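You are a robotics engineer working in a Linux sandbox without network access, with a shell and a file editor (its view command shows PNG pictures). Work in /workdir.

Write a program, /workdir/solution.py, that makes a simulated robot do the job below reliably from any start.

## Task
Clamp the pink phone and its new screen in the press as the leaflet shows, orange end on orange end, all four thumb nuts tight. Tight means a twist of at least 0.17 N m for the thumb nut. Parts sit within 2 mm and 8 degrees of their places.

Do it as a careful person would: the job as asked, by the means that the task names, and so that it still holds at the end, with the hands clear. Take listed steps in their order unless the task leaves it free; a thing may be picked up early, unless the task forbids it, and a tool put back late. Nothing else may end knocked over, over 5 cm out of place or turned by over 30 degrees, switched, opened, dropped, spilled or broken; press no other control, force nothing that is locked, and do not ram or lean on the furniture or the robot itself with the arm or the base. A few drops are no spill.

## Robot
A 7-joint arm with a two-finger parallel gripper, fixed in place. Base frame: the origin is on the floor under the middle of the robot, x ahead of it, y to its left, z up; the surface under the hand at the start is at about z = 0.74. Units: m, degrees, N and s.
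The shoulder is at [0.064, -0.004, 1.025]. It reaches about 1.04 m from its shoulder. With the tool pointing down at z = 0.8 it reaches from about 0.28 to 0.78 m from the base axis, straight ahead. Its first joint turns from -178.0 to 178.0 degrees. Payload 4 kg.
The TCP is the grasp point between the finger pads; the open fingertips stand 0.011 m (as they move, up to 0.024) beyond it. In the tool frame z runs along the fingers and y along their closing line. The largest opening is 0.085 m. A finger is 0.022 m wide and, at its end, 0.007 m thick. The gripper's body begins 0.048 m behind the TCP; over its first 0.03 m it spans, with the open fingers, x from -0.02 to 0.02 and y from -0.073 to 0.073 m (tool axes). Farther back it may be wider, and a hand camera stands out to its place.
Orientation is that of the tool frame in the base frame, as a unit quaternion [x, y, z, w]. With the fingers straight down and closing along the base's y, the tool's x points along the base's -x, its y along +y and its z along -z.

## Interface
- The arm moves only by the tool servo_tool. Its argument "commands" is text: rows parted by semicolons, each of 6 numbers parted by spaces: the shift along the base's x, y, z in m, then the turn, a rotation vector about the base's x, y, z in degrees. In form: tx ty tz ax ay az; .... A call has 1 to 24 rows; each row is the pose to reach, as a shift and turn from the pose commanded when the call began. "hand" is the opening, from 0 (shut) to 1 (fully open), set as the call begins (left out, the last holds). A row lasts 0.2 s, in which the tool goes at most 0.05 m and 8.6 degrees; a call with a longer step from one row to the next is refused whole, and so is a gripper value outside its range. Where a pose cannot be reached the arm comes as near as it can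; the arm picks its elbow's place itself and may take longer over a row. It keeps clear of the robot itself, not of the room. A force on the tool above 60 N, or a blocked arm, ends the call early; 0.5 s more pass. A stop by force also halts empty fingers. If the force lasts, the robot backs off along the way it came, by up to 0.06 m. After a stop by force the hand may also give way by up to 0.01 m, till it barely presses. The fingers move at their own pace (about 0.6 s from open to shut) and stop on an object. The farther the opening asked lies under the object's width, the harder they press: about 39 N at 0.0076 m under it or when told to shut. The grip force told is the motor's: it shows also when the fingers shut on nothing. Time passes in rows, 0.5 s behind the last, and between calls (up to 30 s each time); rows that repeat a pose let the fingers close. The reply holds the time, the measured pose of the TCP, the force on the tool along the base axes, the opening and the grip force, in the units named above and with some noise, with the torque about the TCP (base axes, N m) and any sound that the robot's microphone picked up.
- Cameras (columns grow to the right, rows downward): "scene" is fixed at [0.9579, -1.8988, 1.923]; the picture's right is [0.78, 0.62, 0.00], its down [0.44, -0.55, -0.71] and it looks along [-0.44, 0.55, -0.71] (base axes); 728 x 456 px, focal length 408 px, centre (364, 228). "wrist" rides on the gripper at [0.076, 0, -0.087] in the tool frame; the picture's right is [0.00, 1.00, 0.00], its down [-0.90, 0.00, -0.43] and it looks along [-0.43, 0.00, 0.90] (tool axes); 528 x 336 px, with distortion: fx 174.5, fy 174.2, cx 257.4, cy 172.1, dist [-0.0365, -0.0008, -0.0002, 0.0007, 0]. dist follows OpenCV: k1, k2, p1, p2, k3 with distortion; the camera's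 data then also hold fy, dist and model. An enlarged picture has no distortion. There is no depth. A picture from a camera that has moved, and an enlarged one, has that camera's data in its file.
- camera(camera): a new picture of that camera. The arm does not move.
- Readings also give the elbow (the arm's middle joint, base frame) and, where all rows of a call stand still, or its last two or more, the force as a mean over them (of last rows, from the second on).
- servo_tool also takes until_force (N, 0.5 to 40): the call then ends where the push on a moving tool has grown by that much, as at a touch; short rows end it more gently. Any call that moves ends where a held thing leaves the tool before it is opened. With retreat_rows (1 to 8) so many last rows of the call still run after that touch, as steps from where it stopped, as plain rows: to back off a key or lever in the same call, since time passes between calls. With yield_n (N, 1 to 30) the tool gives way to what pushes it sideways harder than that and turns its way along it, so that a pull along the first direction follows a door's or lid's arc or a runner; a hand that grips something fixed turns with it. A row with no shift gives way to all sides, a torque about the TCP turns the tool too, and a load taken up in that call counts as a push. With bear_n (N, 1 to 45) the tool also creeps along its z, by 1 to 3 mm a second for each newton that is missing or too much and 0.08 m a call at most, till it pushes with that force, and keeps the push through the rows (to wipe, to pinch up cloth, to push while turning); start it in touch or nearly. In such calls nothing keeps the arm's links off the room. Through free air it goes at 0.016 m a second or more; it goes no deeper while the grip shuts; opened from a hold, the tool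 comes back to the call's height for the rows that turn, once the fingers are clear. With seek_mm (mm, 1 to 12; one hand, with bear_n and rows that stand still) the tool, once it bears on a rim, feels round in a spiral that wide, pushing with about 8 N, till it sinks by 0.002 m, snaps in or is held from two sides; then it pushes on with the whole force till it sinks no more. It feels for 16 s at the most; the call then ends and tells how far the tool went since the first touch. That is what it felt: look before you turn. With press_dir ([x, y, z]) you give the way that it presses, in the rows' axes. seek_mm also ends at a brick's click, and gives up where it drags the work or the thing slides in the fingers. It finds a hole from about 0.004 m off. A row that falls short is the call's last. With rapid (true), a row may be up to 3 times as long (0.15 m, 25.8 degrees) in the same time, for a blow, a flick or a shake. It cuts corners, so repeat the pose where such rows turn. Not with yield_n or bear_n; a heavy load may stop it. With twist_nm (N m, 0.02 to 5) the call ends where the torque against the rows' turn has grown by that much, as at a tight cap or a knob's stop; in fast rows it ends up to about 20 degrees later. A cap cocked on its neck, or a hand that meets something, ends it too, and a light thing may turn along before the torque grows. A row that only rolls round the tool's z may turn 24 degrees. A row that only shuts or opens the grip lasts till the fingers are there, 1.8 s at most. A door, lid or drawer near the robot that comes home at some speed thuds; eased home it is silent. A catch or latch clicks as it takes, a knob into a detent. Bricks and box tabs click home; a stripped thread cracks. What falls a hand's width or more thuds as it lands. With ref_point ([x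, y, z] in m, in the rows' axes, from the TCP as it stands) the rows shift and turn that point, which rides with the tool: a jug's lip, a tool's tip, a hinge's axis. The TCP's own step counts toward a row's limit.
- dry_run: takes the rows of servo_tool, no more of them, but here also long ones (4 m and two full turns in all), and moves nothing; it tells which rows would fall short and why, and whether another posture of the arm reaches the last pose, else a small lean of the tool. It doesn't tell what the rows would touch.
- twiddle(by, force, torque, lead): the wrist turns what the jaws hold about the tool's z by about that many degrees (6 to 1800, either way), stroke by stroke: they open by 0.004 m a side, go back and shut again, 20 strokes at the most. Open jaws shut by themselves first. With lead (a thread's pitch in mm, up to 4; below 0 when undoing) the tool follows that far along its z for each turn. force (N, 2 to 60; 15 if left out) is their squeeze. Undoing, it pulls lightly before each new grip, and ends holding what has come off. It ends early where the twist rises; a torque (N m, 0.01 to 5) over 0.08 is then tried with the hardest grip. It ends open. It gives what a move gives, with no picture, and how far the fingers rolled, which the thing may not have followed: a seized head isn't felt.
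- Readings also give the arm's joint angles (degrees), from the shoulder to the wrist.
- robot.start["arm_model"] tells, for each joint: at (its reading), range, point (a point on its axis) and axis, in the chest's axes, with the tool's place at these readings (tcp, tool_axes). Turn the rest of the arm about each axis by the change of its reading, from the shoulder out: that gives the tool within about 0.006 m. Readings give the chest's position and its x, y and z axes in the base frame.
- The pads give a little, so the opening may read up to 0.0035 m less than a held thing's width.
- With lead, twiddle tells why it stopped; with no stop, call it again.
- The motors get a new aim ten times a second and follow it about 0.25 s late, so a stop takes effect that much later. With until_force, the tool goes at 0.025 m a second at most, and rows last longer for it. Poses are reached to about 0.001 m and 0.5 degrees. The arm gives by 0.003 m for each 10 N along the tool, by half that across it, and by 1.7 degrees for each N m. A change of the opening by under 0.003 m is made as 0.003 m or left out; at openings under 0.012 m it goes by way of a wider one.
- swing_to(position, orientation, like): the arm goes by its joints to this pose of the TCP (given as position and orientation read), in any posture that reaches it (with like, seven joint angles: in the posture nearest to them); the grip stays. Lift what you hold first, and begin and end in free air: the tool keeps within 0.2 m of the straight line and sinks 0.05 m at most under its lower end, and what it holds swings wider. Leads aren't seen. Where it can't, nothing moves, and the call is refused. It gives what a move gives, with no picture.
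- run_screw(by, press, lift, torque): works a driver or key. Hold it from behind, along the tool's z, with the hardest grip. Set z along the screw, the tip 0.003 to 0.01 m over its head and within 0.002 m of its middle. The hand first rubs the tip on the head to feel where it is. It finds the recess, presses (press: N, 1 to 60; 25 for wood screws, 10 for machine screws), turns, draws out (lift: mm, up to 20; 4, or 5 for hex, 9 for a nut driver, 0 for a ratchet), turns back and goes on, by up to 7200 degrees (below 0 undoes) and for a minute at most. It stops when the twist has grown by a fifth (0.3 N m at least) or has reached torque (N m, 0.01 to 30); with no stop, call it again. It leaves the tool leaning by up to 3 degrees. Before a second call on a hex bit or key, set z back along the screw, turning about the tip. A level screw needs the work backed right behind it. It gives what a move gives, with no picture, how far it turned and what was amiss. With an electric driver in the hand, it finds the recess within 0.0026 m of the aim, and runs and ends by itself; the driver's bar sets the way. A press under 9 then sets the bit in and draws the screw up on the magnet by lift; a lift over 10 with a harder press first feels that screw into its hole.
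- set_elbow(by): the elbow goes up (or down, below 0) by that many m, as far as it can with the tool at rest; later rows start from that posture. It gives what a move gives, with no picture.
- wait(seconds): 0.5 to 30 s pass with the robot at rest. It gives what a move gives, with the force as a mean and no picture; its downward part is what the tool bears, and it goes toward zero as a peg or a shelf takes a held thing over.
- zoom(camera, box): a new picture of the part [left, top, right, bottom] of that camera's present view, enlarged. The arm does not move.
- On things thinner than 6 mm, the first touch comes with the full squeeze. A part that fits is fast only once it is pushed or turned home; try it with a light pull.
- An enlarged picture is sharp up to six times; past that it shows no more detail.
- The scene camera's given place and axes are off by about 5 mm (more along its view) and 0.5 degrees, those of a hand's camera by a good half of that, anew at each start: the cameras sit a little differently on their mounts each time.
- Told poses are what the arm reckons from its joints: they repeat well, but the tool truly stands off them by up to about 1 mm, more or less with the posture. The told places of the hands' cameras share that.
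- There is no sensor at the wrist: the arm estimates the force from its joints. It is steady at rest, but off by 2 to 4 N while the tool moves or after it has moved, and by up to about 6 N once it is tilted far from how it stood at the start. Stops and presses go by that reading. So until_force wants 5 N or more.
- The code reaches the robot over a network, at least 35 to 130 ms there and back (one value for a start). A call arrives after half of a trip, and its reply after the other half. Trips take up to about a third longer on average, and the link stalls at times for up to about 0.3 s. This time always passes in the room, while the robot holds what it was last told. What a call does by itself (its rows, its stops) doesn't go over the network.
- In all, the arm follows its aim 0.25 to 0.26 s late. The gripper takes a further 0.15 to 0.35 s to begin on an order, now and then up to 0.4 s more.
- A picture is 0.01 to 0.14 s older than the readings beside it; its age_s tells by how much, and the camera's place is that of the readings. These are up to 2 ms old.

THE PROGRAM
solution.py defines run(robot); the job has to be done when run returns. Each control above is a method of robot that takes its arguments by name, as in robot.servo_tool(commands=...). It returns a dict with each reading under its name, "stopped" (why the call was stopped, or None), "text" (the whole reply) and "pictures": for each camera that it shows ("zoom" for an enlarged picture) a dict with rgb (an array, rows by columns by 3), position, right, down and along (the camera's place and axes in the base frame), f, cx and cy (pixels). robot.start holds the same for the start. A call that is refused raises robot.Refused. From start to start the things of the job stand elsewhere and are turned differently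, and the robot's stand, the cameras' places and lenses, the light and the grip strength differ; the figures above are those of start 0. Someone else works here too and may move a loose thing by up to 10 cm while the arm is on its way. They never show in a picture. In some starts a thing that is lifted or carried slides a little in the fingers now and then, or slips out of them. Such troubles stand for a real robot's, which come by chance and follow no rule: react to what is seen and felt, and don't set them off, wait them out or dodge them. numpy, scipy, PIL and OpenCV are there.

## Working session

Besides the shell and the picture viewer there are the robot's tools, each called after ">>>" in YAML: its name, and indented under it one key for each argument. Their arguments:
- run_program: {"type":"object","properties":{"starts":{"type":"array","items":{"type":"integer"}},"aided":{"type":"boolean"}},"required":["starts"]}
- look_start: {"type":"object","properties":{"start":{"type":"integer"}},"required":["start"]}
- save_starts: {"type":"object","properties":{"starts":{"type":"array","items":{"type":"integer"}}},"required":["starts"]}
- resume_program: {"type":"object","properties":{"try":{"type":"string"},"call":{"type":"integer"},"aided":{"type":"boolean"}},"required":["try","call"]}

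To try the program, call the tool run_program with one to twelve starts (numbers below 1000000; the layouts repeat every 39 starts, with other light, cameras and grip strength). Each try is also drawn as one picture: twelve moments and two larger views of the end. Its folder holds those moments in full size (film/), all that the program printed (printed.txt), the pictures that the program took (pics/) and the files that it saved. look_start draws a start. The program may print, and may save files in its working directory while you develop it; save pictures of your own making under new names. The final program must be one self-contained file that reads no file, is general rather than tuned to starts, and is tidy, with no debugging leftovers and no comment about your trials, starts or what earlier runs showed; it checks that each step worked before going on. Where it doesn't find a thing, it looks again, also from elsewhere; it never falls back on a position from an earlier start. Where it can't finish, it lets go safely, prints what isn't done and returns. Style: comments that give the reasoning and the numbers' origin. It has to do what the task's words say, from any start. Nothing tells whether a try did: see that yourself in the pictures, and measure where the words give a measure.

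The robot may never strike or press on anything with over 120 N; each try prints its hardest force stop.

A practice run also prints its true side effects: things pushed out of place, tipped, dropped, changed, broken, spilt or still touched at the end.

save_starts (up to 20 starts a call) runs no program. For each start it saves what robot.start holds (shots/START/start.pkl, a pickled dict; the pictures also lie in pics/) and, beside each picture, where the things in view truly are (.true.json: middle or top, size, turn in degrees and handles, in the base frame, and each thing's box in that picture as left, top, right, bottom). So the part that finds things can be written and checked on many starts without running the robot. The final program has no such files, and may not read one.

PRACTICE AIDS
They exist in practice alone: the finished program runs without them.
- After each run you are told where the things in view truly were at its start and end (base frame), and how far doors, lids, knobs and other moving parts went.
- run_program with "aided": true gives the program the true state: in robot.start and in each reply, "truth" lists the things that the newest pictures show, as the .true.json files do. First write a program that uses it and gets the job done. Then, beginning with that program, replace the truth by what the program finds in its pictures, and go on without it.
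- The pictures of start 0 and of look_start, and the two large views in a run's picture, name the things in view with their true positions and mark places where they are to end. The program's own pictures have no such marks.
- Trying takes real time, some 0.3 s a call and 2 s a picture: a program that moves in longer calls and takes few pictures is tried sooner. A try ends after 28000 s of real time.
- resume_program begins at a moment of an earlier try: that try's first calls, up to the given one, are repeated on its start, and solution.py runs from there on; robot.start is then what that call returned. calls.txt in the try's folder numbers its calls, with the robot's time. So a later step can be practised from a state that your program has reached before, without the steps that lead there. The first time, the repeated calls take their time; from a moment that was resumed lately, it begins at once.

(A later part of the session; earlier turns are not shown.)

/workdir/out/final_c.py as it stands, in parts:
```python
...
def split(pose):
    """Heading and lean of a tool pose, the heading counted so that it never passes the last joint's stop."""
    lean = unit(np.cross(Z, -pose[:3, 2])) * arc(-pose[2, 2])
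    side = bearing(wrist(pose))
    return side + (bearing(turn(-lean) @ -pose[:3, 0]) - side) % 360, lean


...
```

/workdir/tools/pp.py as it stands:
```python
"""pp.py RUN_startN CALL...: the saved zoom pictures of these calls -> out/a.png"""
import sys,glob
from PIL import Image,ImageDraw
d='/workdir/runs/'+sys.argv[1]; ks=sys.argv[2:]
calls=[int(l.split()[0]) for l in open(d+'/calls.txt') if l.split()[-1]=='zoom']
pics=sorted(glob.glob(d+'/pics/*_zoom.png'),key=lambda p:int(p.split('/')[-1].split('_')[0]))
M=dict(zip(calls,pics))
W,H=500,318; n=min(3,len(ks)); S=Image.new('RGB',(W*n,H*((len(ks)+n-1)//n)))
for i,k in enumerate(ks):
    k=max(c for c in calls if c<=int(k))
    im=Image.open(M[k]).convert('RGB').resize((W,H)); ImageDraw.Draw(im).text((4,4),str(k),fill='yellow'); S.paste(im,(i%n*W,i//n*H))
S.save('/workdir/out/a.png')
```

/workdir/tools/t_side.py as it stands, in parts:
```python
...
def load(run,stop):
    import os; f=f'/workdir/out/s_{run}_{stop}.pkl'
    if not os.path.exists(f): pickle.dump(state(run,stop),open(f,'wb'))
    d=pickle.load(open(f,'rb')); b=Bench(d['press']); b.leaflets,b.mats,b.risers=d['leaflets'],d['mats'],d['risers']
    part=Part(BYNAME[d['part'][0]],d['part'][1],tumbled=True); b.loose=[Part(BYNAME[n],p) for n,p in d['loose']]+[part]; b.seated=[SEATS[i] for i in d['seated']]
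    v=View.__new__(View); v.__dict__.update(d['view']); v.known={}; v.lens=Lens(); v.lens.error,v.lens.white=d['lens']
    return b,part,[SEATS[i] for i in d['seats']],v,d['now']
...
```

>>> run_program:
  starts: [248,249,250,251,252,253,254,255,256,257,258,259]

```text
start 248: the program ran to its end; ended at 1214 s after 363 calls; force stops 0; side effects: none; picture: runs/061_start248/film.png
truly, at the start (base frame, m): corner block middle [0.549, 0.066, 0.754], turned 160.0 degrees; corner block middle [0.286, 0.319, 0.749], turned -110.0 degrees; corner block middle [0.516, 0.026, 0.749], turned -73.0 degrees; corner block middle [0.515, 0.11, 0.754], turned -13.0 degrees; open pink phone middle [0.208, 0.427, 0.755], turned -46.0 degrees; new glass screen middle [0.277, 0.492, 0.753], turned -46.0 degrees; pressure plate middle [0.346, 0.558, 0.757], turned -46.0 degrees; clamp bar middle [0.656, 0.235, 0.756], turned -45.0 degrees; clamp bar middle [0.695, 0.274, 0.756], turned -45.0 degrees; thumb nut middle [0.617, 0.152, 0.752], turned 104.0 degrees; thumb nut middle [0.348, 0.324, 0.747], turned 164.0 degrees; thumb nut middle [0.513, 0.201, 0.752], turned -101.0 degrees; thumb nut middle [0.731, 0.164, 0.752], turned -42.0 degrees; screen press base middle [0.47, 0.357, 0.772], turned -45.0 degrees; screen parts board middle [0.277, 0.492, 0.746], turned -46.0 degrees; clamp parts board middle [0.61, 0.189, 0.746], turned -45.0 degrees
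truly, at the end (base frame, m): corner block middle [0.493, 0.288, 0.764], turned -136.0 degrees; corner block middle [0.539, 0.334, 0.764], turned -45.0 degrees; corner block middle [0.447, 0.426, 0.764], turned 45.0 degrees; open pink phone middle [0.47, 0.358, 0.762], turned -45.0 degrees; new glass screen middle [0.47, 0.357, 0.767], turned -45.0 degrees; pressure plate middle [0.471, 0.357, 0.774], turned -45.0 degrees; clamp bar middle [0.496, 0.331, 0.783], turned 45.0 degrees; clamp bar middle [0.445, 0.382, 0.783], turned 45.0 degrees; spring buffer middle [0.463, 0.299, 0.792], turned 16.0 degrees; thumb nut middle [0.529, 0.365, 0.804], turned -143.0 degrees; thumb nut middle [0.478, 0.416, 0.804], turned -78.0 degrees; thumb nut middle [0.462, 0.299, 0.804], turned 18.0 degrees; thumb nut middle [0.412, 0.35, 0.804], turned 95.0 degrees; screen press base middle [0.47, 0.357, 0.772], turned -45.0 degrees; clamp parts board middle [0.61, 0.189, 0.746], turned -45.0 degrees; press leaflet middle [0.641, 0.534, 0.873], turned -46.0 degrees
A step has failed: the corner block is not where it was.

start 249: the program ran to its end; ended at 1215 s after 367 calls; force stops 0; side effects: none; picture: runs/061_start249/film.png
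truly, at the start (base frame, m): corner block middle [0.587, 0.2, 0.754], turned 18.0 degrees; corner block middle [0.449, 0.101, 0.749], turned 44.0 degrees; corner block middle [0.523, 0.026, 0.749], turned -47.0 degrees; open pink phone middle [0.202, 0.45, 0.755], turned -39.0 degrees; new glass screen middle [0.261, 0.524, 0.753], turned -39.0 degrees; pressure plate middle [0.321, 0.599, 0.757], turned -39.0 degrees; clamp bar middle [0.621, 0.27, 0.756], turned -45.0 degrees; clamp bar middle [0.66, 0.309, 0.756], turned -45.0 degrees; spring buffer middle [0.517, 0.464, 0.745], turned 141.0 degrees; spring buffer middle [0.297, 0.277, 0.745], turned -45.0 degrees; spring buffer middle [0.513, 0.275, 0.75], turned -144.0 degrees; thumb nut middle [0.39, 0.294, 0.747], turned -144.0 degrees; thumb nut middle [0.452, 0.205, 0.752], turned 62.0 degrees; thumb nut middle [0.584, 0.368, 0.752], turned -91.0 degrees; thumb nut middle [0.4, 0.17, 0.747], turned -130.0 degrees; screen parts board middle [0.261, 0.524, 0.746], turned -39.0 degrees
truly, at the end (base frame, m): corner block middle [0.503, 0.369, 0.764], turned -46.0 degrees; corner block middle [0.411, 0.461, 0.764], turned 45.0 degrees; corner block middle [0.458, 0.324, 0.764], turned -135.0 degrees; corner block middle [0.366, 0.416, 0.764], turned 136.0 degrees; new glass screen middle [0.435, 0.393, 0.767], turned -45.0 degrees; pressure plate middle [0.435, 0.393, 0.774], turned -45.0 degrees; clamp bar middle [0.46, 0.367, 0.783], turned 45.0 degrees; clamp bar middle [0.41, 0.418, 0.783], turned 45.0 degrees; spring buffer middle [0.427, 0.333, 0.792], turned -4.0 degrees; thumb nut middle [0.376, 0.385, 0.804], turned -14.0 degrees; thumb nut middle [0.493, 0.4, 0.804], turned 167.0 degrees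; thumb nut middle [0.442, 0.451, 0.804], turned 22.0 degrees; thumb nut middle [0.427, 0.334, 0.804], turned -43.0 degrees; screen press base middle [0.435, 0.393, 0.772], turned -45.0 degrees; clamp parts board middle [0.575, 0.224, 0.746], turned -45.0 degrees; screen parts board middle [0.261, 0.524, 0.746], turned -39.0 degrees
A step has failed: the thumb nut has to be taken anew.

start 250: the program ran to its end; ended at 1269 s after 390 calls; force stops 0; side effects: none; picture: runs/061_start250/film.png
truly, at the start (base frame, m): corner block middle [0.59, 0.231, 0.754], turned -86.0 degrees; corner block middle [0.614, 0.317, 0.754], turned -91.0 degrees; corner block middle [0.318, 0.292, 0.749], turned 41.0 degrees; corner block middle [0.736, 0.17, 0.754], turned 36.0 degrees; open pink phone middle [0.235, 0.425, 0.755], turned -42.0 degrees; new glass screen middle [0.298, 0.496, 0.753], turned -42.0 degrees; pressure plate middle [0.361, 0.567, 0.757], turned -42.0 degrees; clamp bar middle [0.656, 0.235, 0.756], turned -45.0 degrees; clamp bar middle [0.695, 0.274, 0.756], turned -45.0 degrees; spring buffer middle [0.548, -0.013, 0.745], turned 154.0 degrees; spring buffer middle [0.37, 0.239, 0.745], turned 125.0 degrees; spring buffer middle [0.554, 0.256, 0.75], turned -168.0 degrees; thumb nut middle [0.501, 0.045, 0.747], turned -83.0 degrees; thumb nut middle [0.509, 0.475, 0.747], turned 10.0 degrees; screen parts board middle [0.298, 0.496, 0.746], turned -42.0 degrees; screen press base middle [0.47, 0.357, 0.772], turned -45.0 degrees
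truly, at the end (base frame, m): corner block middle [0.539, 0.334, 0.764], turned -46.0 degrees; corner block middle [0.402, 0.381, 0.764], turned 134.0 degrees; corner block middle [0.493, 0.289, 0.764], turned -135.0 degrees; corner block middle [0.447, 0.426, 0.764], turned 44.0 degrees; pressure plate middle [0.47, 0.357, 0.774], turned -45.0 degrees; clamp bar middle [0.446, 0.383, 0.783], turned -135.0 degrees; clamp bar middle [0.496, 0.332, 0.783], turned 45.0 degrees; spring buffer middle [0.462, 0.298, 0.792], turned 163.0 degrees; thumb nut middle [0.412, 0.35, 0.804], turned -45.0 degrees; thumb nut middle [0.478, 0.416, 0.804], turned -49.0 degrees; thumb nut middle [0.529, 0.365, 0.804], turned 33.0 degrees; thumb nut middle [0.463, 0.299, 0.804], turned 126.0 degrees; screen press base middle [0.47, 0.357, 0.772], turned -45.0 degrees; clamp parts board middle [0.611, 0.189, 0.746], turned -45.0 degrees; press leaflet middle [0.658, 0.536, 0.873], turned -45.0 degrees; screen parts board middle [0.298, 0.496, 0.746], turned -42.0 degrees
A step has failed: the fingers missed the buffer.
A step has failed: the buffer is not where it was.
A step has failed: the thumb nut has to be taken anew.

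start 251: the program ran to its end; ended at 1208 s after 351 calls; force stops 0; side effects: none; picture: runs/061_start251/film.png
truly, at the start (base frame, m): corner block middle [0.496, 0.243, 0.754], turned 92.0 degrees; corner block middle [0.477, 0.137, 0.749], turned -56.0 degrees; corner block middle [0.555, 0.301, 0.754], turned -60.0 degrees; corner block middle [0.616, 0.251, 0.754], turned 147.0 degrees; open pink phone middle [0.239, 0.507, 0.755], turned -51.0 degrees; new glass screen middle [0.314, 0.567, 0.753], turned -51.0 degrees; pressure plate middle [0.388, 0.626, 0.757], turned -51.0 degrees; clamp bar middle [0.656, 0.305, 0.756], turned -45.0 degrees; clamp bar middle [0.695, 0.344, 0.756], turned -45.0 degrees; spring buffer middle [0.322, 0.353, 0.745], turned 92.0 degrees; spring buffer middle [0.585, 0.356, 0.75], turned 113.0 degrees; spring buffer middle [0.348, 0.405, 0.745], turned 45.0 degrees; thumb nut middle [0.59, 0.465, 0.747], turned 41.0 degrees; thumb nut middle [0.371, 0.288, 0.747], turned -164.0 degrees; thumb nut middle [0.42, 0.339, 0.747], turned -173.0 degrees; thumb nut middle [0.53, 0.107, 0.747], turned -118.0 degrees
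truly, at the end (base frame, m): corner block middle [0.539, 0.405, 0.764], turned -47.0 degrees; corner block middle [0.494, 0.36, 0.764], turned -135.0 degrees; corner block middle [0.447, 0.497, 0.764], turned 46.0 degrees; open pink phone middle [0.471, 0.429, 0.762], turned -45.0 degrees; new glass screen middle [0.47, 0.428, 0.767], turned -45.0 degrees; pressure plate middle [0.47, 0.428, 0.774], turned -45.0 degrees; clamp bar middle [0.496, 0.403, 0.783], turned -135.0 degrees; clamp bar middle [0.445, 0.454, 0.783], turned 45.0 degrees; spring buffer middle [0.463, 0.369, 0.792], turned 89.0 degrees; thumb nut middle [0.463, 0.369, 0.804], turned 149.0 degrees; thumb nut middle [0.529, 0.436, 0.804], turned -46.0 degrees; thumb nut middle [0.412, 0.42, 0.804], turned -62.0 degrees; thumb nut middle [0.478, 0.487, 0.804], turned -8.0 degrees; screen press base middle [0.47, 0.428, 0.772], turned -45.0 degrees; clamp parts board middle [0.61, 0.26, 0.746], turned -45.0 degrees; screen parts board middle [0.313, 0.567, 0.746], turned -51.0 degrees

start 252: the program ran to its end; ended at 1253 s after 371 calls; force stops 0; side effects: none; picture: runs/061_start252/film.png
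truly, at the start (base frame, m): corner block middle [0.357, 0.302, 0.749], turned -153.0 degrees; corner block middle [0.464, 0.242, 0.749], turned 34.0 degrees; corner block middle [0.745, 0.195, 0.754], turned -44.0 degrees; corner block middle [0.381, 0.263, 0.749], turned -68.0 degrees; open pink phone middle [0.246, 0.438, 0.755], turned -47.0 degrees; new glass screen middle [0.315, 0.503, 0.753], turned -47.0 degrees; pressure plate middle [0.384, 0.569, 0.757], turned -47.0 degrees; clamp bar middle [0.692, 0.27, 0.756], turned -45.0 degrees; clamp bar middle [0.73, 0.309, 0.756], turned -45.0 degrees; spring buffer middle [0.634, 0.36, 0.75], turned 45.0 degrees; spring buffer middle [0.493, 0.12, 0.745], turned -97.0 degrees; thumb nut middle [0.819, 0.274, 0.749], turned -23.0 degrees; thumb nut middle [0.613, 0.456, 0.747], turned 101.0 degrees; thumb nut middle [0.418, 0.333, 0.747], turned -161.0 degrees; thumb nut middle [0.681, 0.096, 0.747], turned 126.0 degrees; screen press base middle [0.506, 0.392, 0.772], turned -45.0 degrees
truly, at the end (base frame, m): corner block middle [0.529, 0.324, 0.764], turned -135.0 degrees; corner block middle [0.483, 0.461, 0.764], turned 47.0 degrees; corner block middle [0.437, 0.416, 0.764], turned 135.0 degrees; corner block middle [0.574, 0.369, 0.764], turned -46.0 degrees; open pink phone middle [0.506, 0.393, 0.762], turned -45.0 degrees; new glass screen middle [0.506, 0.392, 0.767], turned -45.0 degrees; pressure plate middle [0.506, 0.393, 0.774], turned -45.0 degrees; clamp bar middle [0.532, 0.367, 0.783], turned 45.0 degrees; clamp bar middle [0.481, 0.418, 0.783], turned 45.0 degrees; spring buffer middle [0.447, 0.385, 0.792], turned 88.0 degrees; spring buffer middle [0.499, 0.334, 0.792], turned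 38.0 degrees; thumb nut middle [0.498, 0.334, 0.804], turned 91.0 degrees; thumb nut middle [0.447, 0.385, 0.804], turned -140.0 degrees; thumb nut middle [0.513, 0.451, 0.804], turned -67.0 degrees; screen press base middle [0.506, 0.392, 0.772], turned -45.0 degrees; clamp parts board middle [0.646, 0.224, 0.746], turned -45.0 degrees
A step has failed: the thumb nut has to be taken anew.
A step has failed: the thumb nut has to be taken anew.

start 253: the program ran to its end; ended at 1295 s after 377 calls; force stops 0; side effects: none; picture: runs/061_start253/film.png
truly, at the start (base frame, m): corner block middle [0.443, 0.301, 0.749], turned 83.0 degrees; corner block middle [0.693, 0.271, 0.749], turned 91.0 degrees; corner block middle [0.368, -0.033, 0.749], turned -71.0 degrees; corner block middle [0.522, 0.066, 0.754], turned 82.0 degrees; open pink phone middle [0.461, 0.505, 0.755], turned -91.0 degrees; new glass screen middle [0.556, 0.503, 0.753], turned -91.0 degrees; pressure plate middle [0.651, 0.501, 0.757], turned -91.0 degrees; clamp bar middle [0.63, 0.052, 0.756], turned -90.0 degrees; clamp bar middle [0.685, 0.052, 0.756], turned -90.0 degrees; spring buffer middle [0.4, 0.318, 0.745], turned -143.0 degrees; spring buffer middle [0.484, 0.209, 0.745], turned -125.0 degrees; spring buffer middle [0.462, 0.038, 0.75], turned 59.0 degrees; thumb nut middle [0.447, 0.365, 0.747], turned 2.0 degrees; thumb nut middle [0.442, 0.229, 0.747], turned -73.0 degrees; thumb nut middle [0.464, -0.051, 0.752], turned 117.0 degrees; thumb nut middle [0.517, -0.061, 0.749], turned 100.0 degrees
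truly, at the end (base frame, m): corner block middle [0.617, 0.335, 0.764], turned 0.0 degrees; corner block middle [0.553, 0.205, 0.764], turned -180.0 degrees; corner block middle [0.617, 0.205, 0.764], turned -92.0 degrees; corner block middle [0.553, 0.335, 0.764], turned 90.0 degrees; open pink phone middle [0.586, 0.27, 0.762], turned -89.0 degrees; pressure plate middle [0.585, 0.27, 0.774], turned -89.0 degrees; clamp bar middle [0.585, 0.305, 0.783], turned -180.0 degrees; clamp bar middle [0.585, 0.233, 0.783], turned 180.0 degrees; spring buffer middle [0.538, 0.233, 0.792], turned -159.0 degrees; thumb nut middle [0.538, 0.306, 0.804], turned 121.0 degrees; thumb nut middle [0.632, 0.234, 0.804], turned 33.0 degrees; thumb nut middle [0.538, 0.234, 0.804], turned -134.0 degrees; thumb nut middle [0.632, 0.306, 0.804], turned -154.0 degrees; screen press base middle [0.585, 0.27, 0.772], turned -90.0 degrees; clamp parts board middle [0.565, 0.052, 0.746], turned -90.0 degrees; press leaflet middle [0.843, 0.278, 0.873], turned -89.0 degrees
A step has failed: the phone is not on its seat.

start 254: the program ran to its end; ended at 1258 s after 363 calls; force stops 0; side effects: none; picture: runs/061_start254/film.png
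truly, at the start (base frame, m): corner block middle [0.611, 0.187, 0.754], turned 150.0 degrees; corner block middle [0.332, 0.367, 0.749], turned -143.0 degrees; corner block middle [0.422, 0.339, 0.749], turned -142.0 degrees; open pink phone middle [0.203, 0.527, 0.755], turned -49.0 degrees; new glass screen middle [0.275, 0.59, 0.753], turned -49.0 degrees; pressure plate middle [0.347, 0.652, 0.757], turned -49.0 degrees; clamp bar middle [0.621, 0.341, 0.756], turned -45.0 degrees; clamp bar middle [0.66, 0.38, 0.756], turned -45.0 degrees; spring buffer middle [0.496, 0.557, 0.745], turned -152.0 degrees; spring buffer middle [0.283, 0.392, 0.745], turned 107.0 degrees; spring buffer middle [0.392, 0.36, 0.745], turned -43.0 degrees; spring buffer middle [0.493, 0.272, 0.75], turned -6.0 degrees; thumb nut middle [0.52, 0.156, 0.752], turned 169.0 degrees; thumb nut middle [0.559, 0.212, 0.752], turned 70.0 degrees; thumb nut middle [0.796, 0.445, 0.747], turned -1.0 degrees; thumb nut middle [0.678, 0.251, 0.752], turned -22.0 degrees
truly, at the end (base frame, m): corner block middle [0.458, 0.395, 0.764], turned -134.0 degrees; corner block middle [0.366, 0.487, 0.764], turned 134.0 degrees; corner block middle [0.503, 0.44, 0.764], turned -45.0 degrees; corner block middle [0.411, 0.532, 0.764], turned 44.0 degrees; open pink phone middle [0.435, 0.464, 0.762], turned -45.0 degrees; pressure plate middle [0.434, 0.463, 0.774], turned -45.0 degrees; clamp bar middle [0.461, 0.438, 0.783], turned -135.0 degrees; clamp bar middle [0.41, 0.489, 0.783], turned 45.0 degrees; spring buffer middle [0.427, 0.405, 0.792], turned -43.0 degrees; spring buffer middle [0.376, 0.456, 0.792], turned -5.0 degrees; thumb nut middle [0.376, 0.456, 0.804], turned -81.0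 degrees; thumb nut middle [0.493, 0.471, 0.804], turned -180.0 degrees; thumb nut middle [0.442, 0.522, 0.804], turned 79.0 degrees; thumb nut middle [0.427, 0.405, 0.804], turned 104.0 degrees; screen press base middle [0.435, 0.463, 0.772], turned -45.0 degrees; clamp parts board middle [0.575, 0.295, 0.746], turned -45.0 degrees
A step has failed: the thumb nut has to be taken anew.

start 255: the program ran to its end; ended at 1236 s after 366 calls; force stops 0; side effects: none; picture: runs/061_start255/film.png
truly, at the start (base frame, m): corner block middle [0.428, 0.11, 0.749], turned -120.0 degrees; corner block middle [0.728, 0.183, 0.754], turned -36.0 degrees; open pink phone middle [0.237, 0.429, 0.755], turned -40.0 degrees; new glass screen middle [0.298, 0.502, 0.753], turned -40.0 degrees; pressure plate middle [0.358, 0.575, 0.757], turned -40.0 degrees; clamp bar middle [0.656, 0.235, 0.756], turned -45.0 degrees; clamp bar middle [0.695, 0.274, 0.756], turned -45.0 degrees; spring buffer middle [0.595, 0.231, 0.75], turned -148.0 degrees; spring buffer middle [0.316, 0.276, 0.745], turned 96.0 degrees; spring buffer middle [0.481, 0.084, 0.745], turned 161.0 degrees; thumb nut middle [0.633, 0.165, 0.752], turned 60.0 degrees; thumb nut middle [0.355, 0.231, 0.747], turned 59.0 degrees; screen parts board middle [0.298, 0.502, 0.746], turned -40.0 degrees; board cleaner bottle middle [-0.151, 0.433, 1.034], turned 45.0 degrees; screen press base middle [0.47, 0.357, 0.772], turned -45.0 degrees
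truly, at the end (base frame, m): corner block middle [0.539, 0.334, 0.764], turned -45.0 degrees; corner block middle [0.494, 0.289, 0.764], turned -134.0 degrees; corner block middle [0.447, 0.426, 0.764], turned 47.0 degrees; open pink phone middle [0.471, 0.357, 0.762], turned -45.0 degrees; new glass screen middle [0.471, 0.357, 0.767], turned -45.0 degrees; pressure plate middle [0.47, 0.357, 0.774], turned -45.0 degrees; clamp bar middle [0.445, 0.383, 0.783], turned -135.0 degrees; clamp bar middle [0.496, 0.332, 0.783], turned 45.0 degrees; spring buffer middle [0.463, 0.298, 0.792], turned 103.0 degrees; thumb nut middle [0.478, 0.416, 0.804], turned 169.0 degrees; thumb nut middle [0.529, 0.365, 0.804], turned 176.0 degrees; thumb nut middle [0.412, 0.349, 0.804], turned -127.0 degrees; thumb nut middle [0.463, 0.298, 0.804], turned -149.0 degrees; screen press base middle [0.471, 0.357, 0.772], turned -45.0 degrees; clamp parts board middle [0.61, 0.189, 0.746], turned -45.0 degrees; press leaflet middle [0.625, 0.553, 0.873], turned -44.0 degrees
A step has failed: the thumb nut has to be taken anew.

start 256: the program ran to its end; ended at 1244 s after 368 calls; force stops 0; side effects: none; picture: runs/061_start256/film.png
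truly, at the start (base frame, m): corner block middle [0.558, 0.154, 0.754], turned 79.0 degrees; corner block middle [0.601, 0.316, 0.754], turned 147.0 degrees; corner block middle [0.665, 0.115, 0.754], turned -112.0 degrees; corner block middle [0.497, 0.117, 0.754], turned -14.0 degrees; open pink phone middle [0.226, 0.432, 0.755], turned -54.0 degrees; new glass screen middle [0.302, 0.488, 0.753], turned -54.0 degrees; pressure plate middle [0.379, 0.544, 0.757], turned -54.0 degrees; clamp bar middle [0.656, 0.235, 0.756], turned -45.0 degrees; clamp bar middle [0.695, 0.274, 0.756], turned -45.0 degrees; spring buffer middle [0.507, 0.457, 0.745], turned -175.0 degrees; spring buffer middle [0.379, 0.287, 0.745], turned 145.0 degrees; spring buffer middle [0.539, 0.421, 0.745], turned -77.0 degrees; thumb nut middle [0.405, 0.14, 0.747], turned -68.0 degrees; thumb nut middle [0.601, 0.05, 0.752], turned 31.0 degrees; thumb nut middle [0.551, 0.011, 0.747], turned 3.0 degrees; thumb nut middle [0.59, 0.222, 0.752], turned 172.0 degrees
truly, at the end (base frame, m): corner block middle [0.493, 0.289, 0.764], turned -135.0 degrees; corner block middle [0.539, 0.334, 0.764], turned -47.0 degrees; corner block middle [0.447, 0.426, 0.764], turned 44.0 degrees; open pink phone middle [0.47, 0.358, 0.762], turned -45.0 degrees; new glass screen middle [0.47, 0.358, 0.767], turned -45.0 degrees; pressure plate middle [0.47, 0.357, 0.774], turned -45.0 degrees; clamp bar middle [0.444, 0.383, 0.783], turned -135.0 degrees; clamp bar middle [0.495, 0.332, 0.783], turned 45.0 degrees; spring buffer middle [0.462, 0.298, 0.792], turned -145.0 degrees; thumb nut middle [0.529, 0.365, 0.804], turned 55.0 degrees; thumb nut middle [0.462, 0.299, 0.804], turned 156.0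 degrees; thumb nut middle [0.411, 0.35, 0.804], turned -70.0 degrees; screen press base middle [0.47, 0.357, 0.772], turned -45.0 degrees; clamp parts board middle [0.61, 0.189, 0.746], turned -45.0 degrees; screen parts board middle [0.302, 0.488, 0.746], turned -54.0 degrees; press leaflet middle [0.641, 0.548, 0.873], turned -44.0 degrees
A step has failed: the corner block is not where it was.
A step has failed: stopped in row 8: the held thing left the tool; the commanded pose is now the measured one.
The phone has slipped out.

start 257: the program ran to its end; ended at 1223 s after 366 calls; force stops 0; side effects: none; picture: runs/061_start257/film.png
truly, at the start (base frame, m): corner block middle [0.433, 0.198, 0.749], turned 37.0 degrees; corner block middle [0.488, 0.169, 0.754], turned 145.0 degrees; open pink phone middle [0.251, 0.463, 0.755], turned -43.0 degrees; new glass screen middle [0.316, 0.532, 0.753], turned -43.0 degrees; pressure plate middle [0.382, 0.601, 0.757], turned -43.0 degrees; clamp bar middle [0.671, 0.243, 0.756], turned -44.0 degrees; clamp bar middle [0.71, 0.283, 0.756], turned -44.0 degrees; spring buffer middle [0.32, 0.355, 0.745], turned -59.0 degrees; spring buffer middle [0.473, 0.235, 0.745], turned 29.0 degrees; spring buffer middle [0.438, 0.3, 0.745], turned -49.0 degrees; thumb nut middle [0.363, 0.394, 0.747], turned 86.0 degrees; boxed screen middle [-0.299, 0.313, 0.984], turned 46.0 degrees; boxed screen middle [-0.299, 0.313, 0.96], turned 44.0 degrees; screen parts board middle [0.316, 0.532, 0.746], turned -43.0 degrees
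truly, at the end (base frame, m): corner block middle [0.574, 0.369, 0.764], turned -45.0 degrees; corner block middle [0.482, 0.461, 0.764], turned 47.0 degrees; corner block middle [0.437, 0.416, 0.764], turned 135.0 degrees; corner block middle [0.529, 0.324, 0.764], turned -134.0 degrees; open pink phone middle [0.506, 0.393, 0.762], turned -45.0 degrees; new glass screen middle [0.505, 0.392, 0.767], turned -45.0 degrees; pressure plate middle [0.505, 0.393, 0.774], turned -45.0 degrees; clamp bar middle [0.48, 0.418, 0.783], turned 45.0 degrees; clamp bar middle [0.531, 0.367, 0.783], turned 45.0 degrees; spring buffer middle [0.498, 0.333, 0.792], turned -178.0 degrees; thumb nut middle [0.447, 0.385, 0.804], turned 11.0 degrees; thumb nut middle [0.564, 0.4, 0.804], turned -166.0 degrees; thumb nut middle [0.498, 0.334, 0.804], turned 7.0 degrees; screen press base middle [0.505, 0.393, 0.772], turned -45.0 degrees; clamp parts board middle [0.626, 0.197, 0.746], turned -44.0 degrees; press leaflet middle [0.684, 0.576, 0.873], turned -45.0 degrees
A step has failed: the corner block is not where it was.

start 258: the program ran to its end; ended at 1218 s after 353 calls; force stops 0; side effects: none; picture: runs/061_start258/film.png
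truly, at the start (base frame, m): corner block middle [0.541, 0.289, 0.754], turned -20.0 degrees; corner block middle [0.286, 0.358, 0.749], turned -146.0 degrees; corner block middle [0.643, 0.13, 0.752], turned 133.0 degrees; corner block middle [0.617, 0.184, 0.754], turned 34.0 degrees; open pink phone middle [0.197, 0.445, 0.755], turned -45.0 degrees; new glass screen middle [0.264, 0.512, 0.753], turned -45.0 degrees; pressure plate middle [0.331, 0.579, 0.757], turned -45.0 degrees; clamp bar middle [0.621, 0.27, 0.756], turned -45.0 degrees; clamp bar middle [0.66, 0.309, 0.756], turned -45.0 degrees; spring buffer middle [0.306, 0.326, 0.745], turned 47.0 degrees; spring buffer middle [0.261, 0.319, 0.745], turned -2.0 degrees; thumb nut middle [0.381, 0.276, 0.747], turned -149.0 degrees; thumb nut middle [0.502, 0.035, 0.747], turned -154.0 degrees; thumb nut middle [0.432, 0.238, 0.75], turned 78.0 degrees; thumb nut middle [0.393, 0.169, 0.747], turned 33.0 degrees; screen press base middle [0.435, 0.392, 0.772], turned -45.0 degrees
truly, at the end (base frame, m): corner block middle [0.412, 0.461, 0.764], turned 46.0 degrees; corner block middle [0.503, 0.369, 0.764], turned -45.0 degrees; corner block middle [0.458, 0.324, 0.764], turned -134.0 degrees; open pink phone middle [0.435, 0.393, 0.762], turned -45.0 degrees; new glass screen middle [0.435, 0.392, 0.767], turned -45.0 degrees; pressure plate middle [0.435, 0.393, 0.774], turned -45.0 degrees; clamp bar middle [0.461, 0.367, 0.783], turned 45.0 degrees; clamp bar middle [0.409, 0.419, 0.783], turned 45.0 degrees; spring buffer middle [0.427, 0.334, 0.792], turned 43.0 degrees; thumb nut middle [0.376, 0.385, 0.804], turned -32.0 degrees; thumb nut middle [0.427, 0.334, 0.804], turned -169.0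 degrees; thumb nut middle [0.494, 0.4, 0.804], turned 145.0 degrees; screen press base middle [0.435, 0.392, 0.772], turned -45.0 degrees; clamp parts board middle [0.575, 0.224, 0.746], turned -45.0 degrees; screen parts board middle [0.264, 0.512, 0.746], turned -45.0 degrees; press leaflet middle [0.633, 0.558, 0.873], turned -44.0 degrees

start 259: the program ran to its end; ended at 1202 s after 353 calls; force stops 0; side effects: none; picture: runs/061_start259/film.png
truly, at the start (base frame, m): corner block middle [0.411, 0.348, 0.749], turned -53.0 degrees; corner block middle [0.468, 0.28, 0.749], turned -123.0 degrees; corner block middle [0.688, 0.103, 0.752], turned 149.0 degrees; corner block middle [0.485, 0.207, 0.754], turned 84.0 degrees; open pink phone middle [0.283, 0.45, 0.755], turned -36.0 degrees; new glass screen middle [0.339, 0.527, 0.753], turned -36.0 degrees; pressure plate middle [0.395, 0.603, 0.757], turned -36.0 degrees; clamp bar middle [0.691, 0.27, 0.756], turned -45.0 degrees; clamp bar middle [0.73, 0.309, 0.756], turned -45.0 degrees; spring buffer middle [0.409, 0.246, 0.745], turned 18.0 degrees; thumb nut middle [0.535, 0.506, 0.747], turned -64.0 degrees; thumb nut middle [0.36, 0.33, 0.747], turned 175.0 degrees; thumb nut middle [0.594, 0.299, 0.752], turned 4.0 degrees; screen parts board middle [0.339, 0.527, 0.746], turned -36.0 degrees; screen press base middle [0.505, 0.393, 0.772], turned -45.0 degrees; board cleaner bottle middle [-0.115, 0.469, 1.034], turned 45.0 degrees
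truly, at the end (base frame, m): corner block middle [0.529, 0.324, 0.764], turned -135.0 degrees; corner block middle [0.574, 0.37, 0.764], turned -46.0 degrees; corner block middle [0.437, 0.416, 0.764], turned 135.0 degrees; corner block middle [0.482, 0.461, 0.764], turned 45.0 degrees; open pink phone middle [0.506, 0.393, 0.762], turned -45.0 degrees; new glass screen middle [0.506, 0.393, 0.767], turned -45.0 degrees; pressure plate middle [0.505, 0.393, 0.774], turned -45.0 degrees; clamp bar middle [0.532, 0.368, 0.783], turned 45.0 degrees; clamp bar middle [0.481, 0.419, 0.783], turned 45.0 degrees; spring buffer middle [0.499, 0.334, 0.792], turned 158.0 degrees; thumb nut middle [0.447, 0.385, 0.804], turned 48.0 degrees; thumb nut middle [0.514, 0.452, 0.804], turned -68.0 degrees; thumb nut middle [0.565, 0.401, 0.804], turned -128.0 degrees; thumb nut middle [0.498, 0.334, 0.804], turned 122.0 degrees; screen press base middle [0.506, 0.393, 0.772], turned -45.0 degrees; clamp parts board middle [0.645, 0.224, 0.746], turned -45.0 degrees
```

```bash
cd /workdir; python3 tools/vfy.py 061; cat tools/ends.py; awk '$1>=112 && $1<=175 {printf "%s:%s(%s) ", $1,$NF,$2}' runs/061_start253/calls.txt; echo; echo;  awk '$1>=112 && $1<=175 {printf "%s:%s(%s) ", $1,$NF,$2}' runs/061_start256/calls.txt
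```

```text
248 4 | 249 4 | 250 4 | 251 4 | 252 4 | 253 4 | 254 4 | 255 4 | 256 4 | 257 4 | 258 4 | 259 4 | """ends.py RUN: the end view of each try's film (cropped), and its last own picture"""
import sys,glob
from PIL import Image,ImageDraw
ds=sorted(glob.glob(f'/workdir/runs/{sys.argv[1]}_start*'))
W,H=400,255; S=Image.new('RGB',(W*4,H*((len(ds)+3)//4)))
for i,d in enumerate(ds):
    f=sorted(glob.glob(d+'/pics/*.png'),key=lambda p:int(p.split('/')[-1].split('_')[0]))[-1]
    im=Image.open(f).convert('RGB').resize((W,H)); ImageDraw.Draw(im).text((4,4),d.split('start')[-1],fill='yellow'); S.paste(im,(i%4*W,i//4*H))
S.save('/workdir/out/ends.png')
112:servo_tool(231.2) 113:servo_tool(232.4) 114:servo_tool(233.4) 115:zoom(233.5) 116:servo_tool(234.6) 117:servo_tool(236.8) 118:zoom(236.9) 119:servo_tool(246.6) 120:zoom(246.7) 121:servo_tool(257.0) 122:servo_tool(260.7) 123:servo_tool(262.1) 124:servo_tool(264.8) 125:servo_tool(265.8) 126:zoom(265.9) 127:zoom(266.2) 128:servo_tool(267.3) 129:servo_tool(272.1) 130:servo_tool(273.3) 131:servo_tool(274.5) 132:zoom(274.7) 133:servo_tool(278.0) 134:zoom(278.1) 135:servo_tool(281.7) 136:zoom(281.8) 137:servo_tool(285.6) 138:zoom(285.8) 139:servo_tool(291.2) 140:servo_tool(292.8) 141:zoom(292.9) 142:servo_tool(296.2) 143:zoom(296.3) 144:servo_tool(298.9) 145:servo_tool(302.7) 146:servo_tool(304.1) 147:servo_tool(305.5) 148:zoom(305.6) 149:zoom(305.9) 150:servo_tool(307.0) 151:servo_tool(311.8) 152:servo_tool(313.0) 153:servo_tool(314.3) 154:zoom(314.4) 155:servo_tool(315.5) 156:servo_tool(317.3) 157:zoom(317.4) 158:servo_tool(319.2) 159:zoom(319.3) 160:servo_tool(321.0) 161:servo_tool(324.3) 162:servo_tool(325.7) 163:servo_tool(328.5) 164:zoom(328.6) 165:zoom(328.9) 166:servo_tool(330.0) 167:servo_tool(333.6) 168:servo_tool(334.8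) 169:servo_tool(336.0) 170:zoom(336.1) 171:servo_tool(337.3) 172:servo_tool(339.7) 173:zoom(339.8) 174:servo_tool(343.1) 175:zoom(343.2) 

112:servo_tool(198.2) 113:servo_tool(199.3) 114:zoom(199.4) 115:servo_tool(200.5) 116:servo_tool(202.2) 117:zoom(202.3) 118:servo_tool(204.2) 119:zoom(204.2) 120:servo_tool(205.9) 121:servo_tool(209.6) 122:servo_tool(211.6) 123:servo_tool(213.7) 124:servo_tool(214.9) 125:servo_tool(215.9) 126:servo_tool(219.3) 127:zoom(219.4) 128:servo_tool(226.7) 129:servo_tool(228.3) 130:zoom(228.6) 131:servo_tool(232.6) 132:zoom(232.6) 133:servo_tool(235.4) 134:servo_tool(238.9) 135:servo_tool(240.6) 136:servo_tool(242.7) 137:zoom(242.7) 138:zoom(242.9) 139:servo_tool(244.0) 140:servo_tool(248.8) 141:servo_tool(250.2) 142:servo_tool(251.4) 143:zoom(251.4) 144:servo_tool(252.5) 145:servo_tool(254.3) 146:zoom(254.3) 147:servo_tool(256.2) 148:zoom(256.3) 149:servo_tool(258.0) 150:servo_tool(261.3) 151:servo_tool(262.9) 152:servo_tool(265.4) 153:zoom(265.5) 154:zoom(265.7) 155:servo_tool(266.8) 156:servo_tool(270.4) 157:servo_tool(271.7) 158:servo_tool(273.3) 159:servo_tool(274.5) 160:servo_tool(275.5) 161:zoom(275.6) 162:servo_tool(276.6) 163:servo_tool(278.4) 164:zoom(278.5) 165:servo_tool(280.3) 166:zoom(280.3) 167:servo_tool(282.0) 168:servo_tool(285.8) 169:servo_tool(286.9) 170:servo_tool(289.5) 171:zoom(289.6) 172:zoom(289.8) 173:servo_tool(290.9) 174:servo_tool(294.1) 175:servo_tool(295.2) 
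```

View /workdir/out/v1.png

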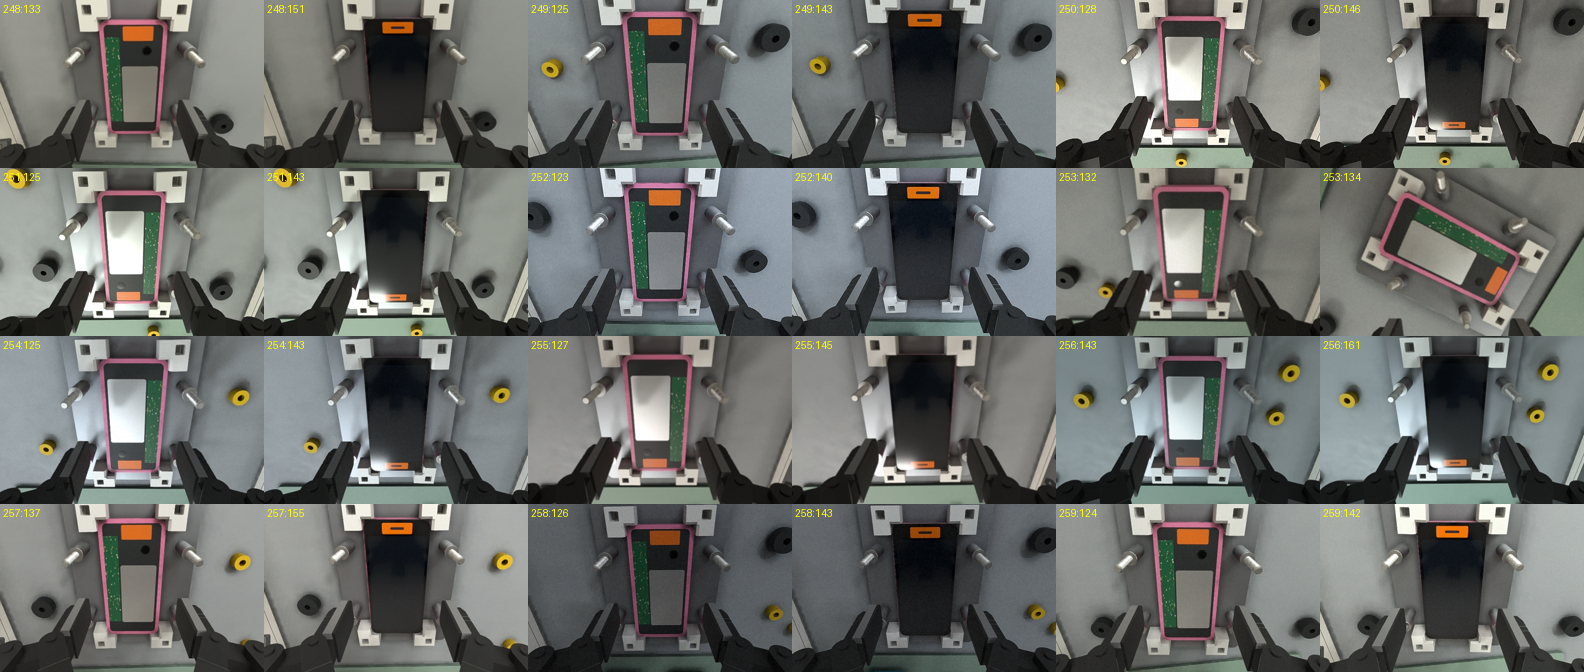

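View /workdir/out/v2.png

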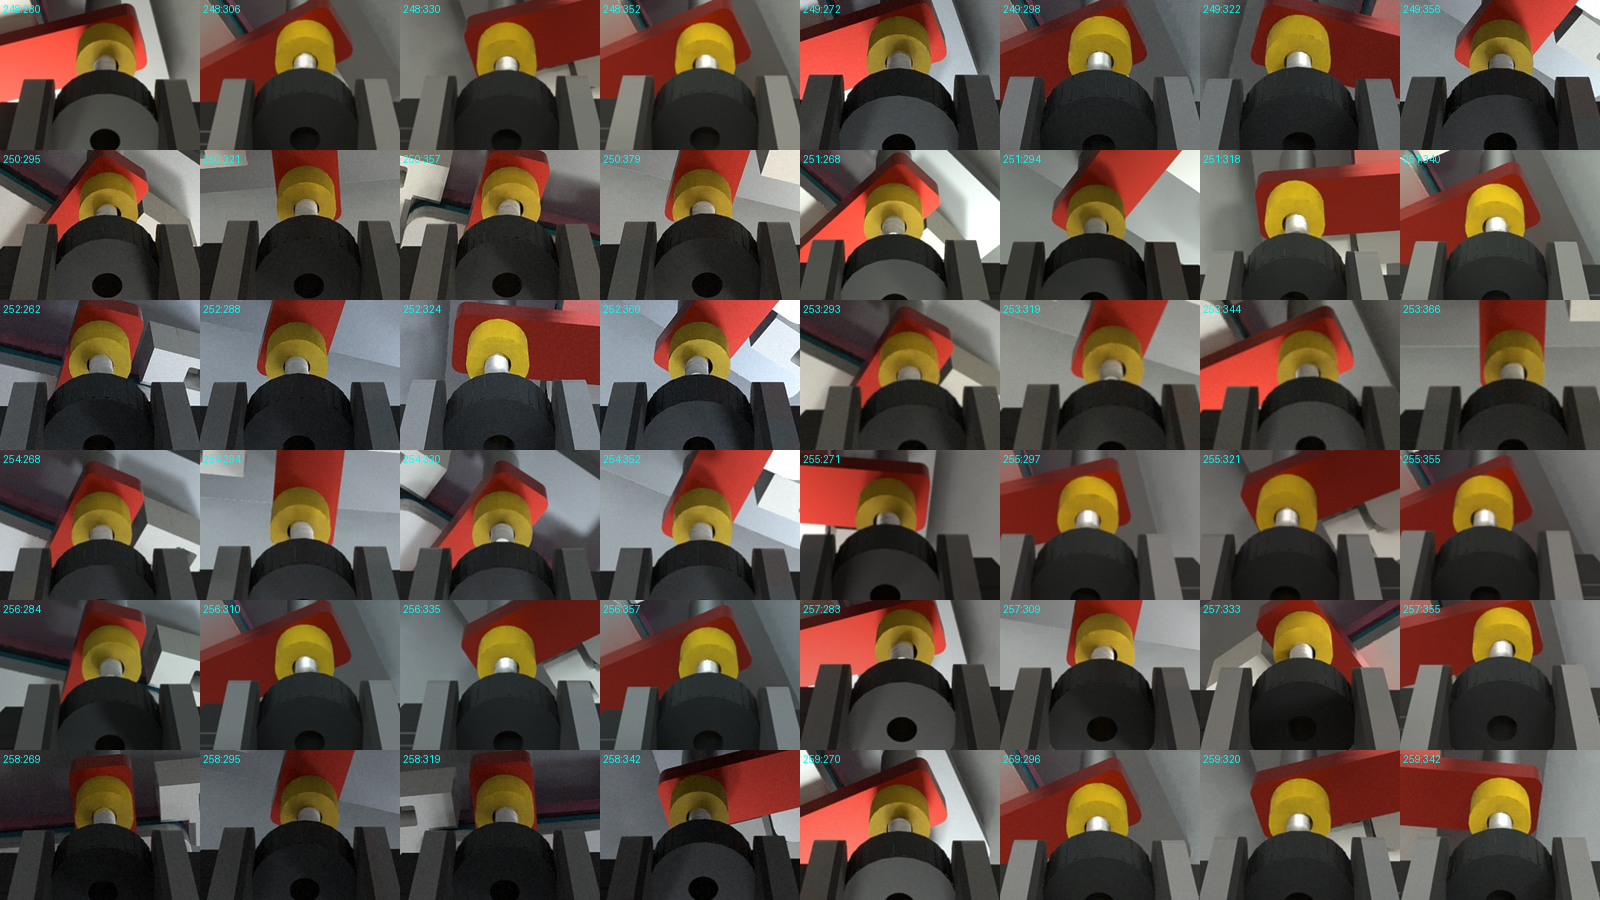

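```bash
cd /workdir && python3 tools/pp.py 061_start253 126 132 134 143 154 170 && cp out/a.png out/b.png && python3 tools/pp.py 061_start256 119 127 130 && python3 - <<'E'
from PIL import Image
a=Image.open('/workdir/out/b.png');b=Image.open('/workdir/out/a.png')
s=Image.new('RGB',(a.width,a.height+b.height));s.paste(a,(0,0));s.paste(b,(0,a.height));s.save('/workdir/out/c.png')
E
```

```text
(no output)
```

View /workdir/out/c.png

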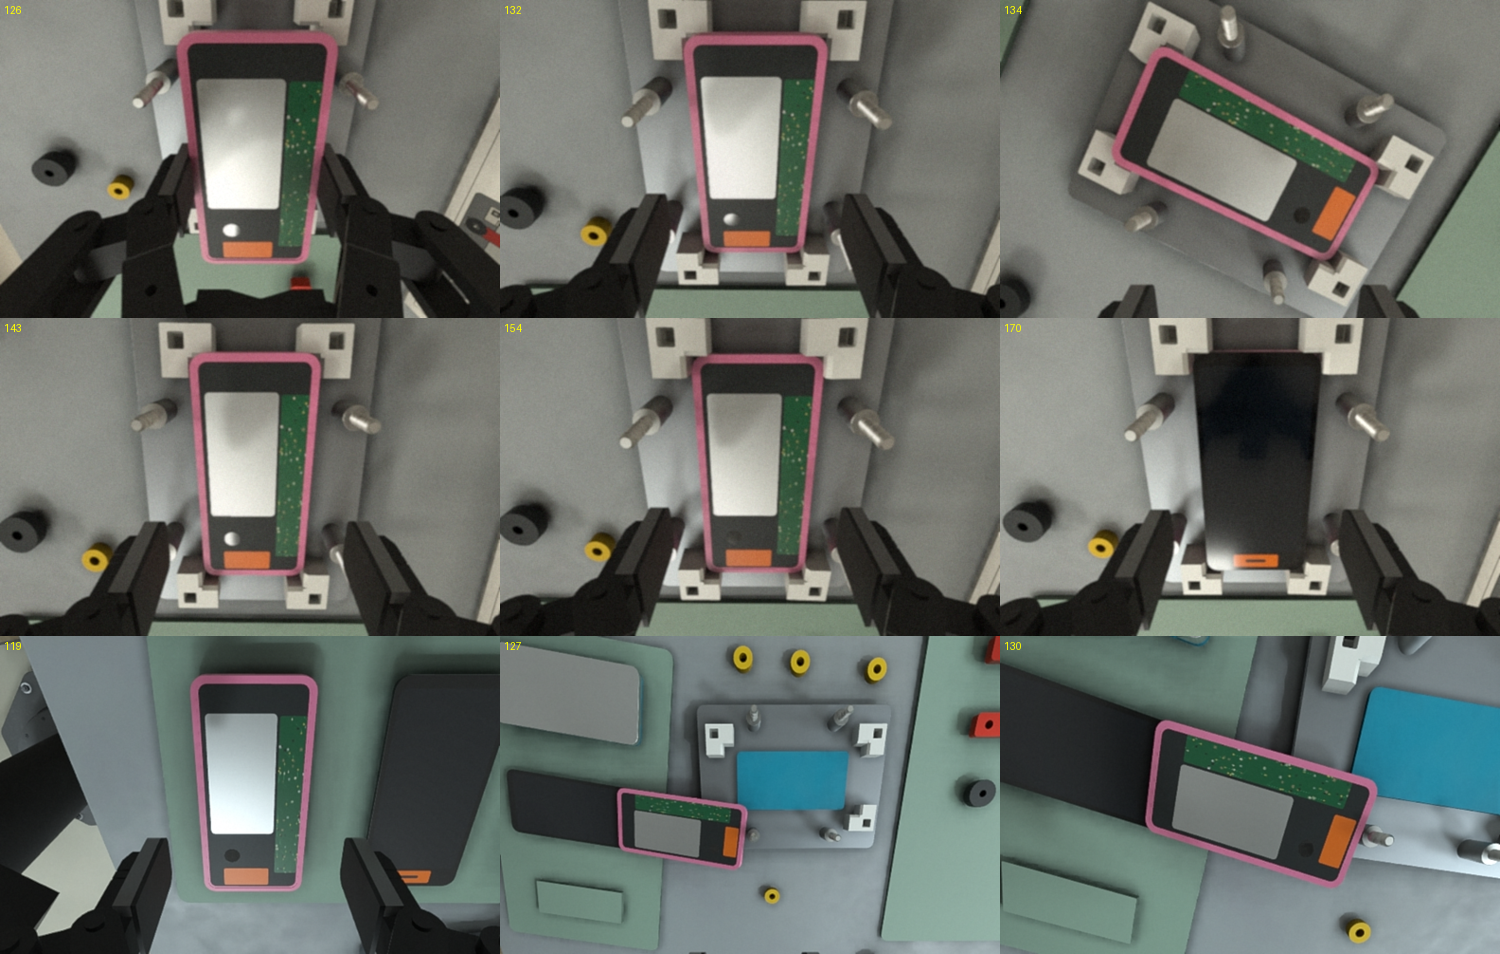

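View /workdir/runs/061_start258/film.png

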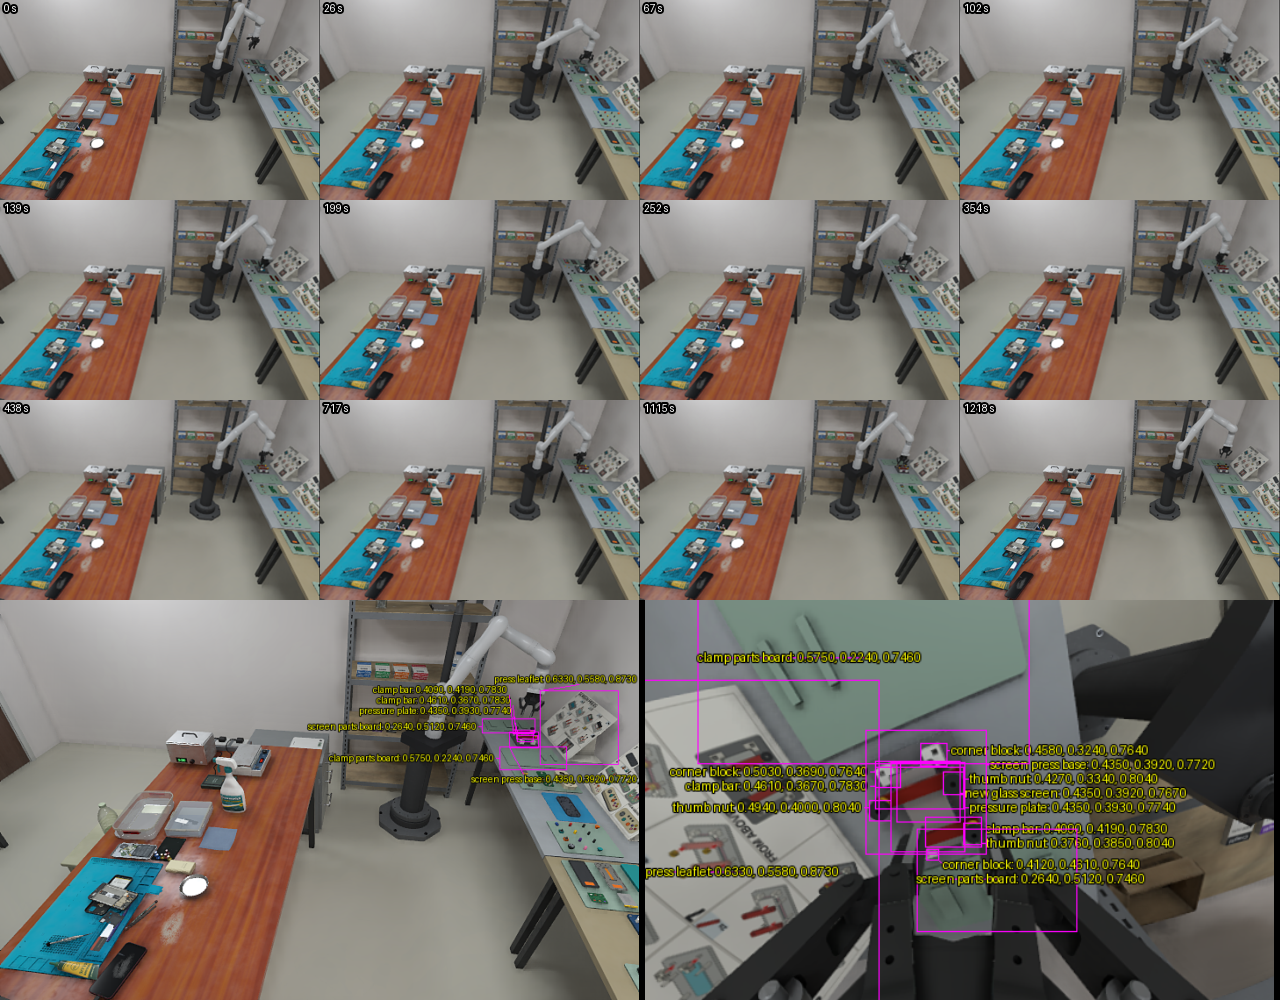

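```bash
cd /workdir && cat > tools/nuts.py <<'E'
"""nuts.py RUN: out/v3.png = each nut in the first picture after its tightening, with the place the picture aims at"""
import sys,glob,json,numpy as np
from PIL import Image,ImageDraw
ds=sorted(glob.glob(f'/workdir/runs/{sys.argv[1]}_start*'))
B=Image.new('RGB',(200*8,150*((len(ds)+1)//2)))
for i,d in enumerate(ds):
    C=[(int(l.split()[0]),l.split()[-1]) for l in open(d+'/calls.txt')]; N=dict(C)
    z=[k for k,n in C if n=='zoom']; M=dict(zip(z,sorted(glob.glob(d+'/pics/*_zoom.png'),key=lambda p:int(p.split('/')[-1].split('_')[0]))))
    T=[k for k,n in C if n=='twiddle' and 'twiddle' not in (N.get(k+1),N.get(k+2))]
    for m,k in enumerate(T[-4:]):
        k=[q for q in z if q>k][0]
        j=json.load(open(M[k][:-3]+'json')); v=np.array(j['along'])+(264-j['cx'])/j['f']*np.array(j['right'])+(168-j['cy'])/j['f']*np.array(j['down']); p=np.array(j['position']); at=(p+v*(.804-p[2])/v[2])[:2]
        im=Image.open(M[k]).convert('RGB').crop((104,40,424,280)).resize((200,150)); ImageDraw.Draw(im).text((3,3),f"{d[-3:]}:{k} {at[0]:.2f},{at[1]:.2f}",fill='cyan'); B.paste(im,(200*(4*(i%2)+m),150*(i//2)))
B.save('/workdir/out/v3.png')
E
python3 tools/nuts.py 061
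```

```text
(no output)
```

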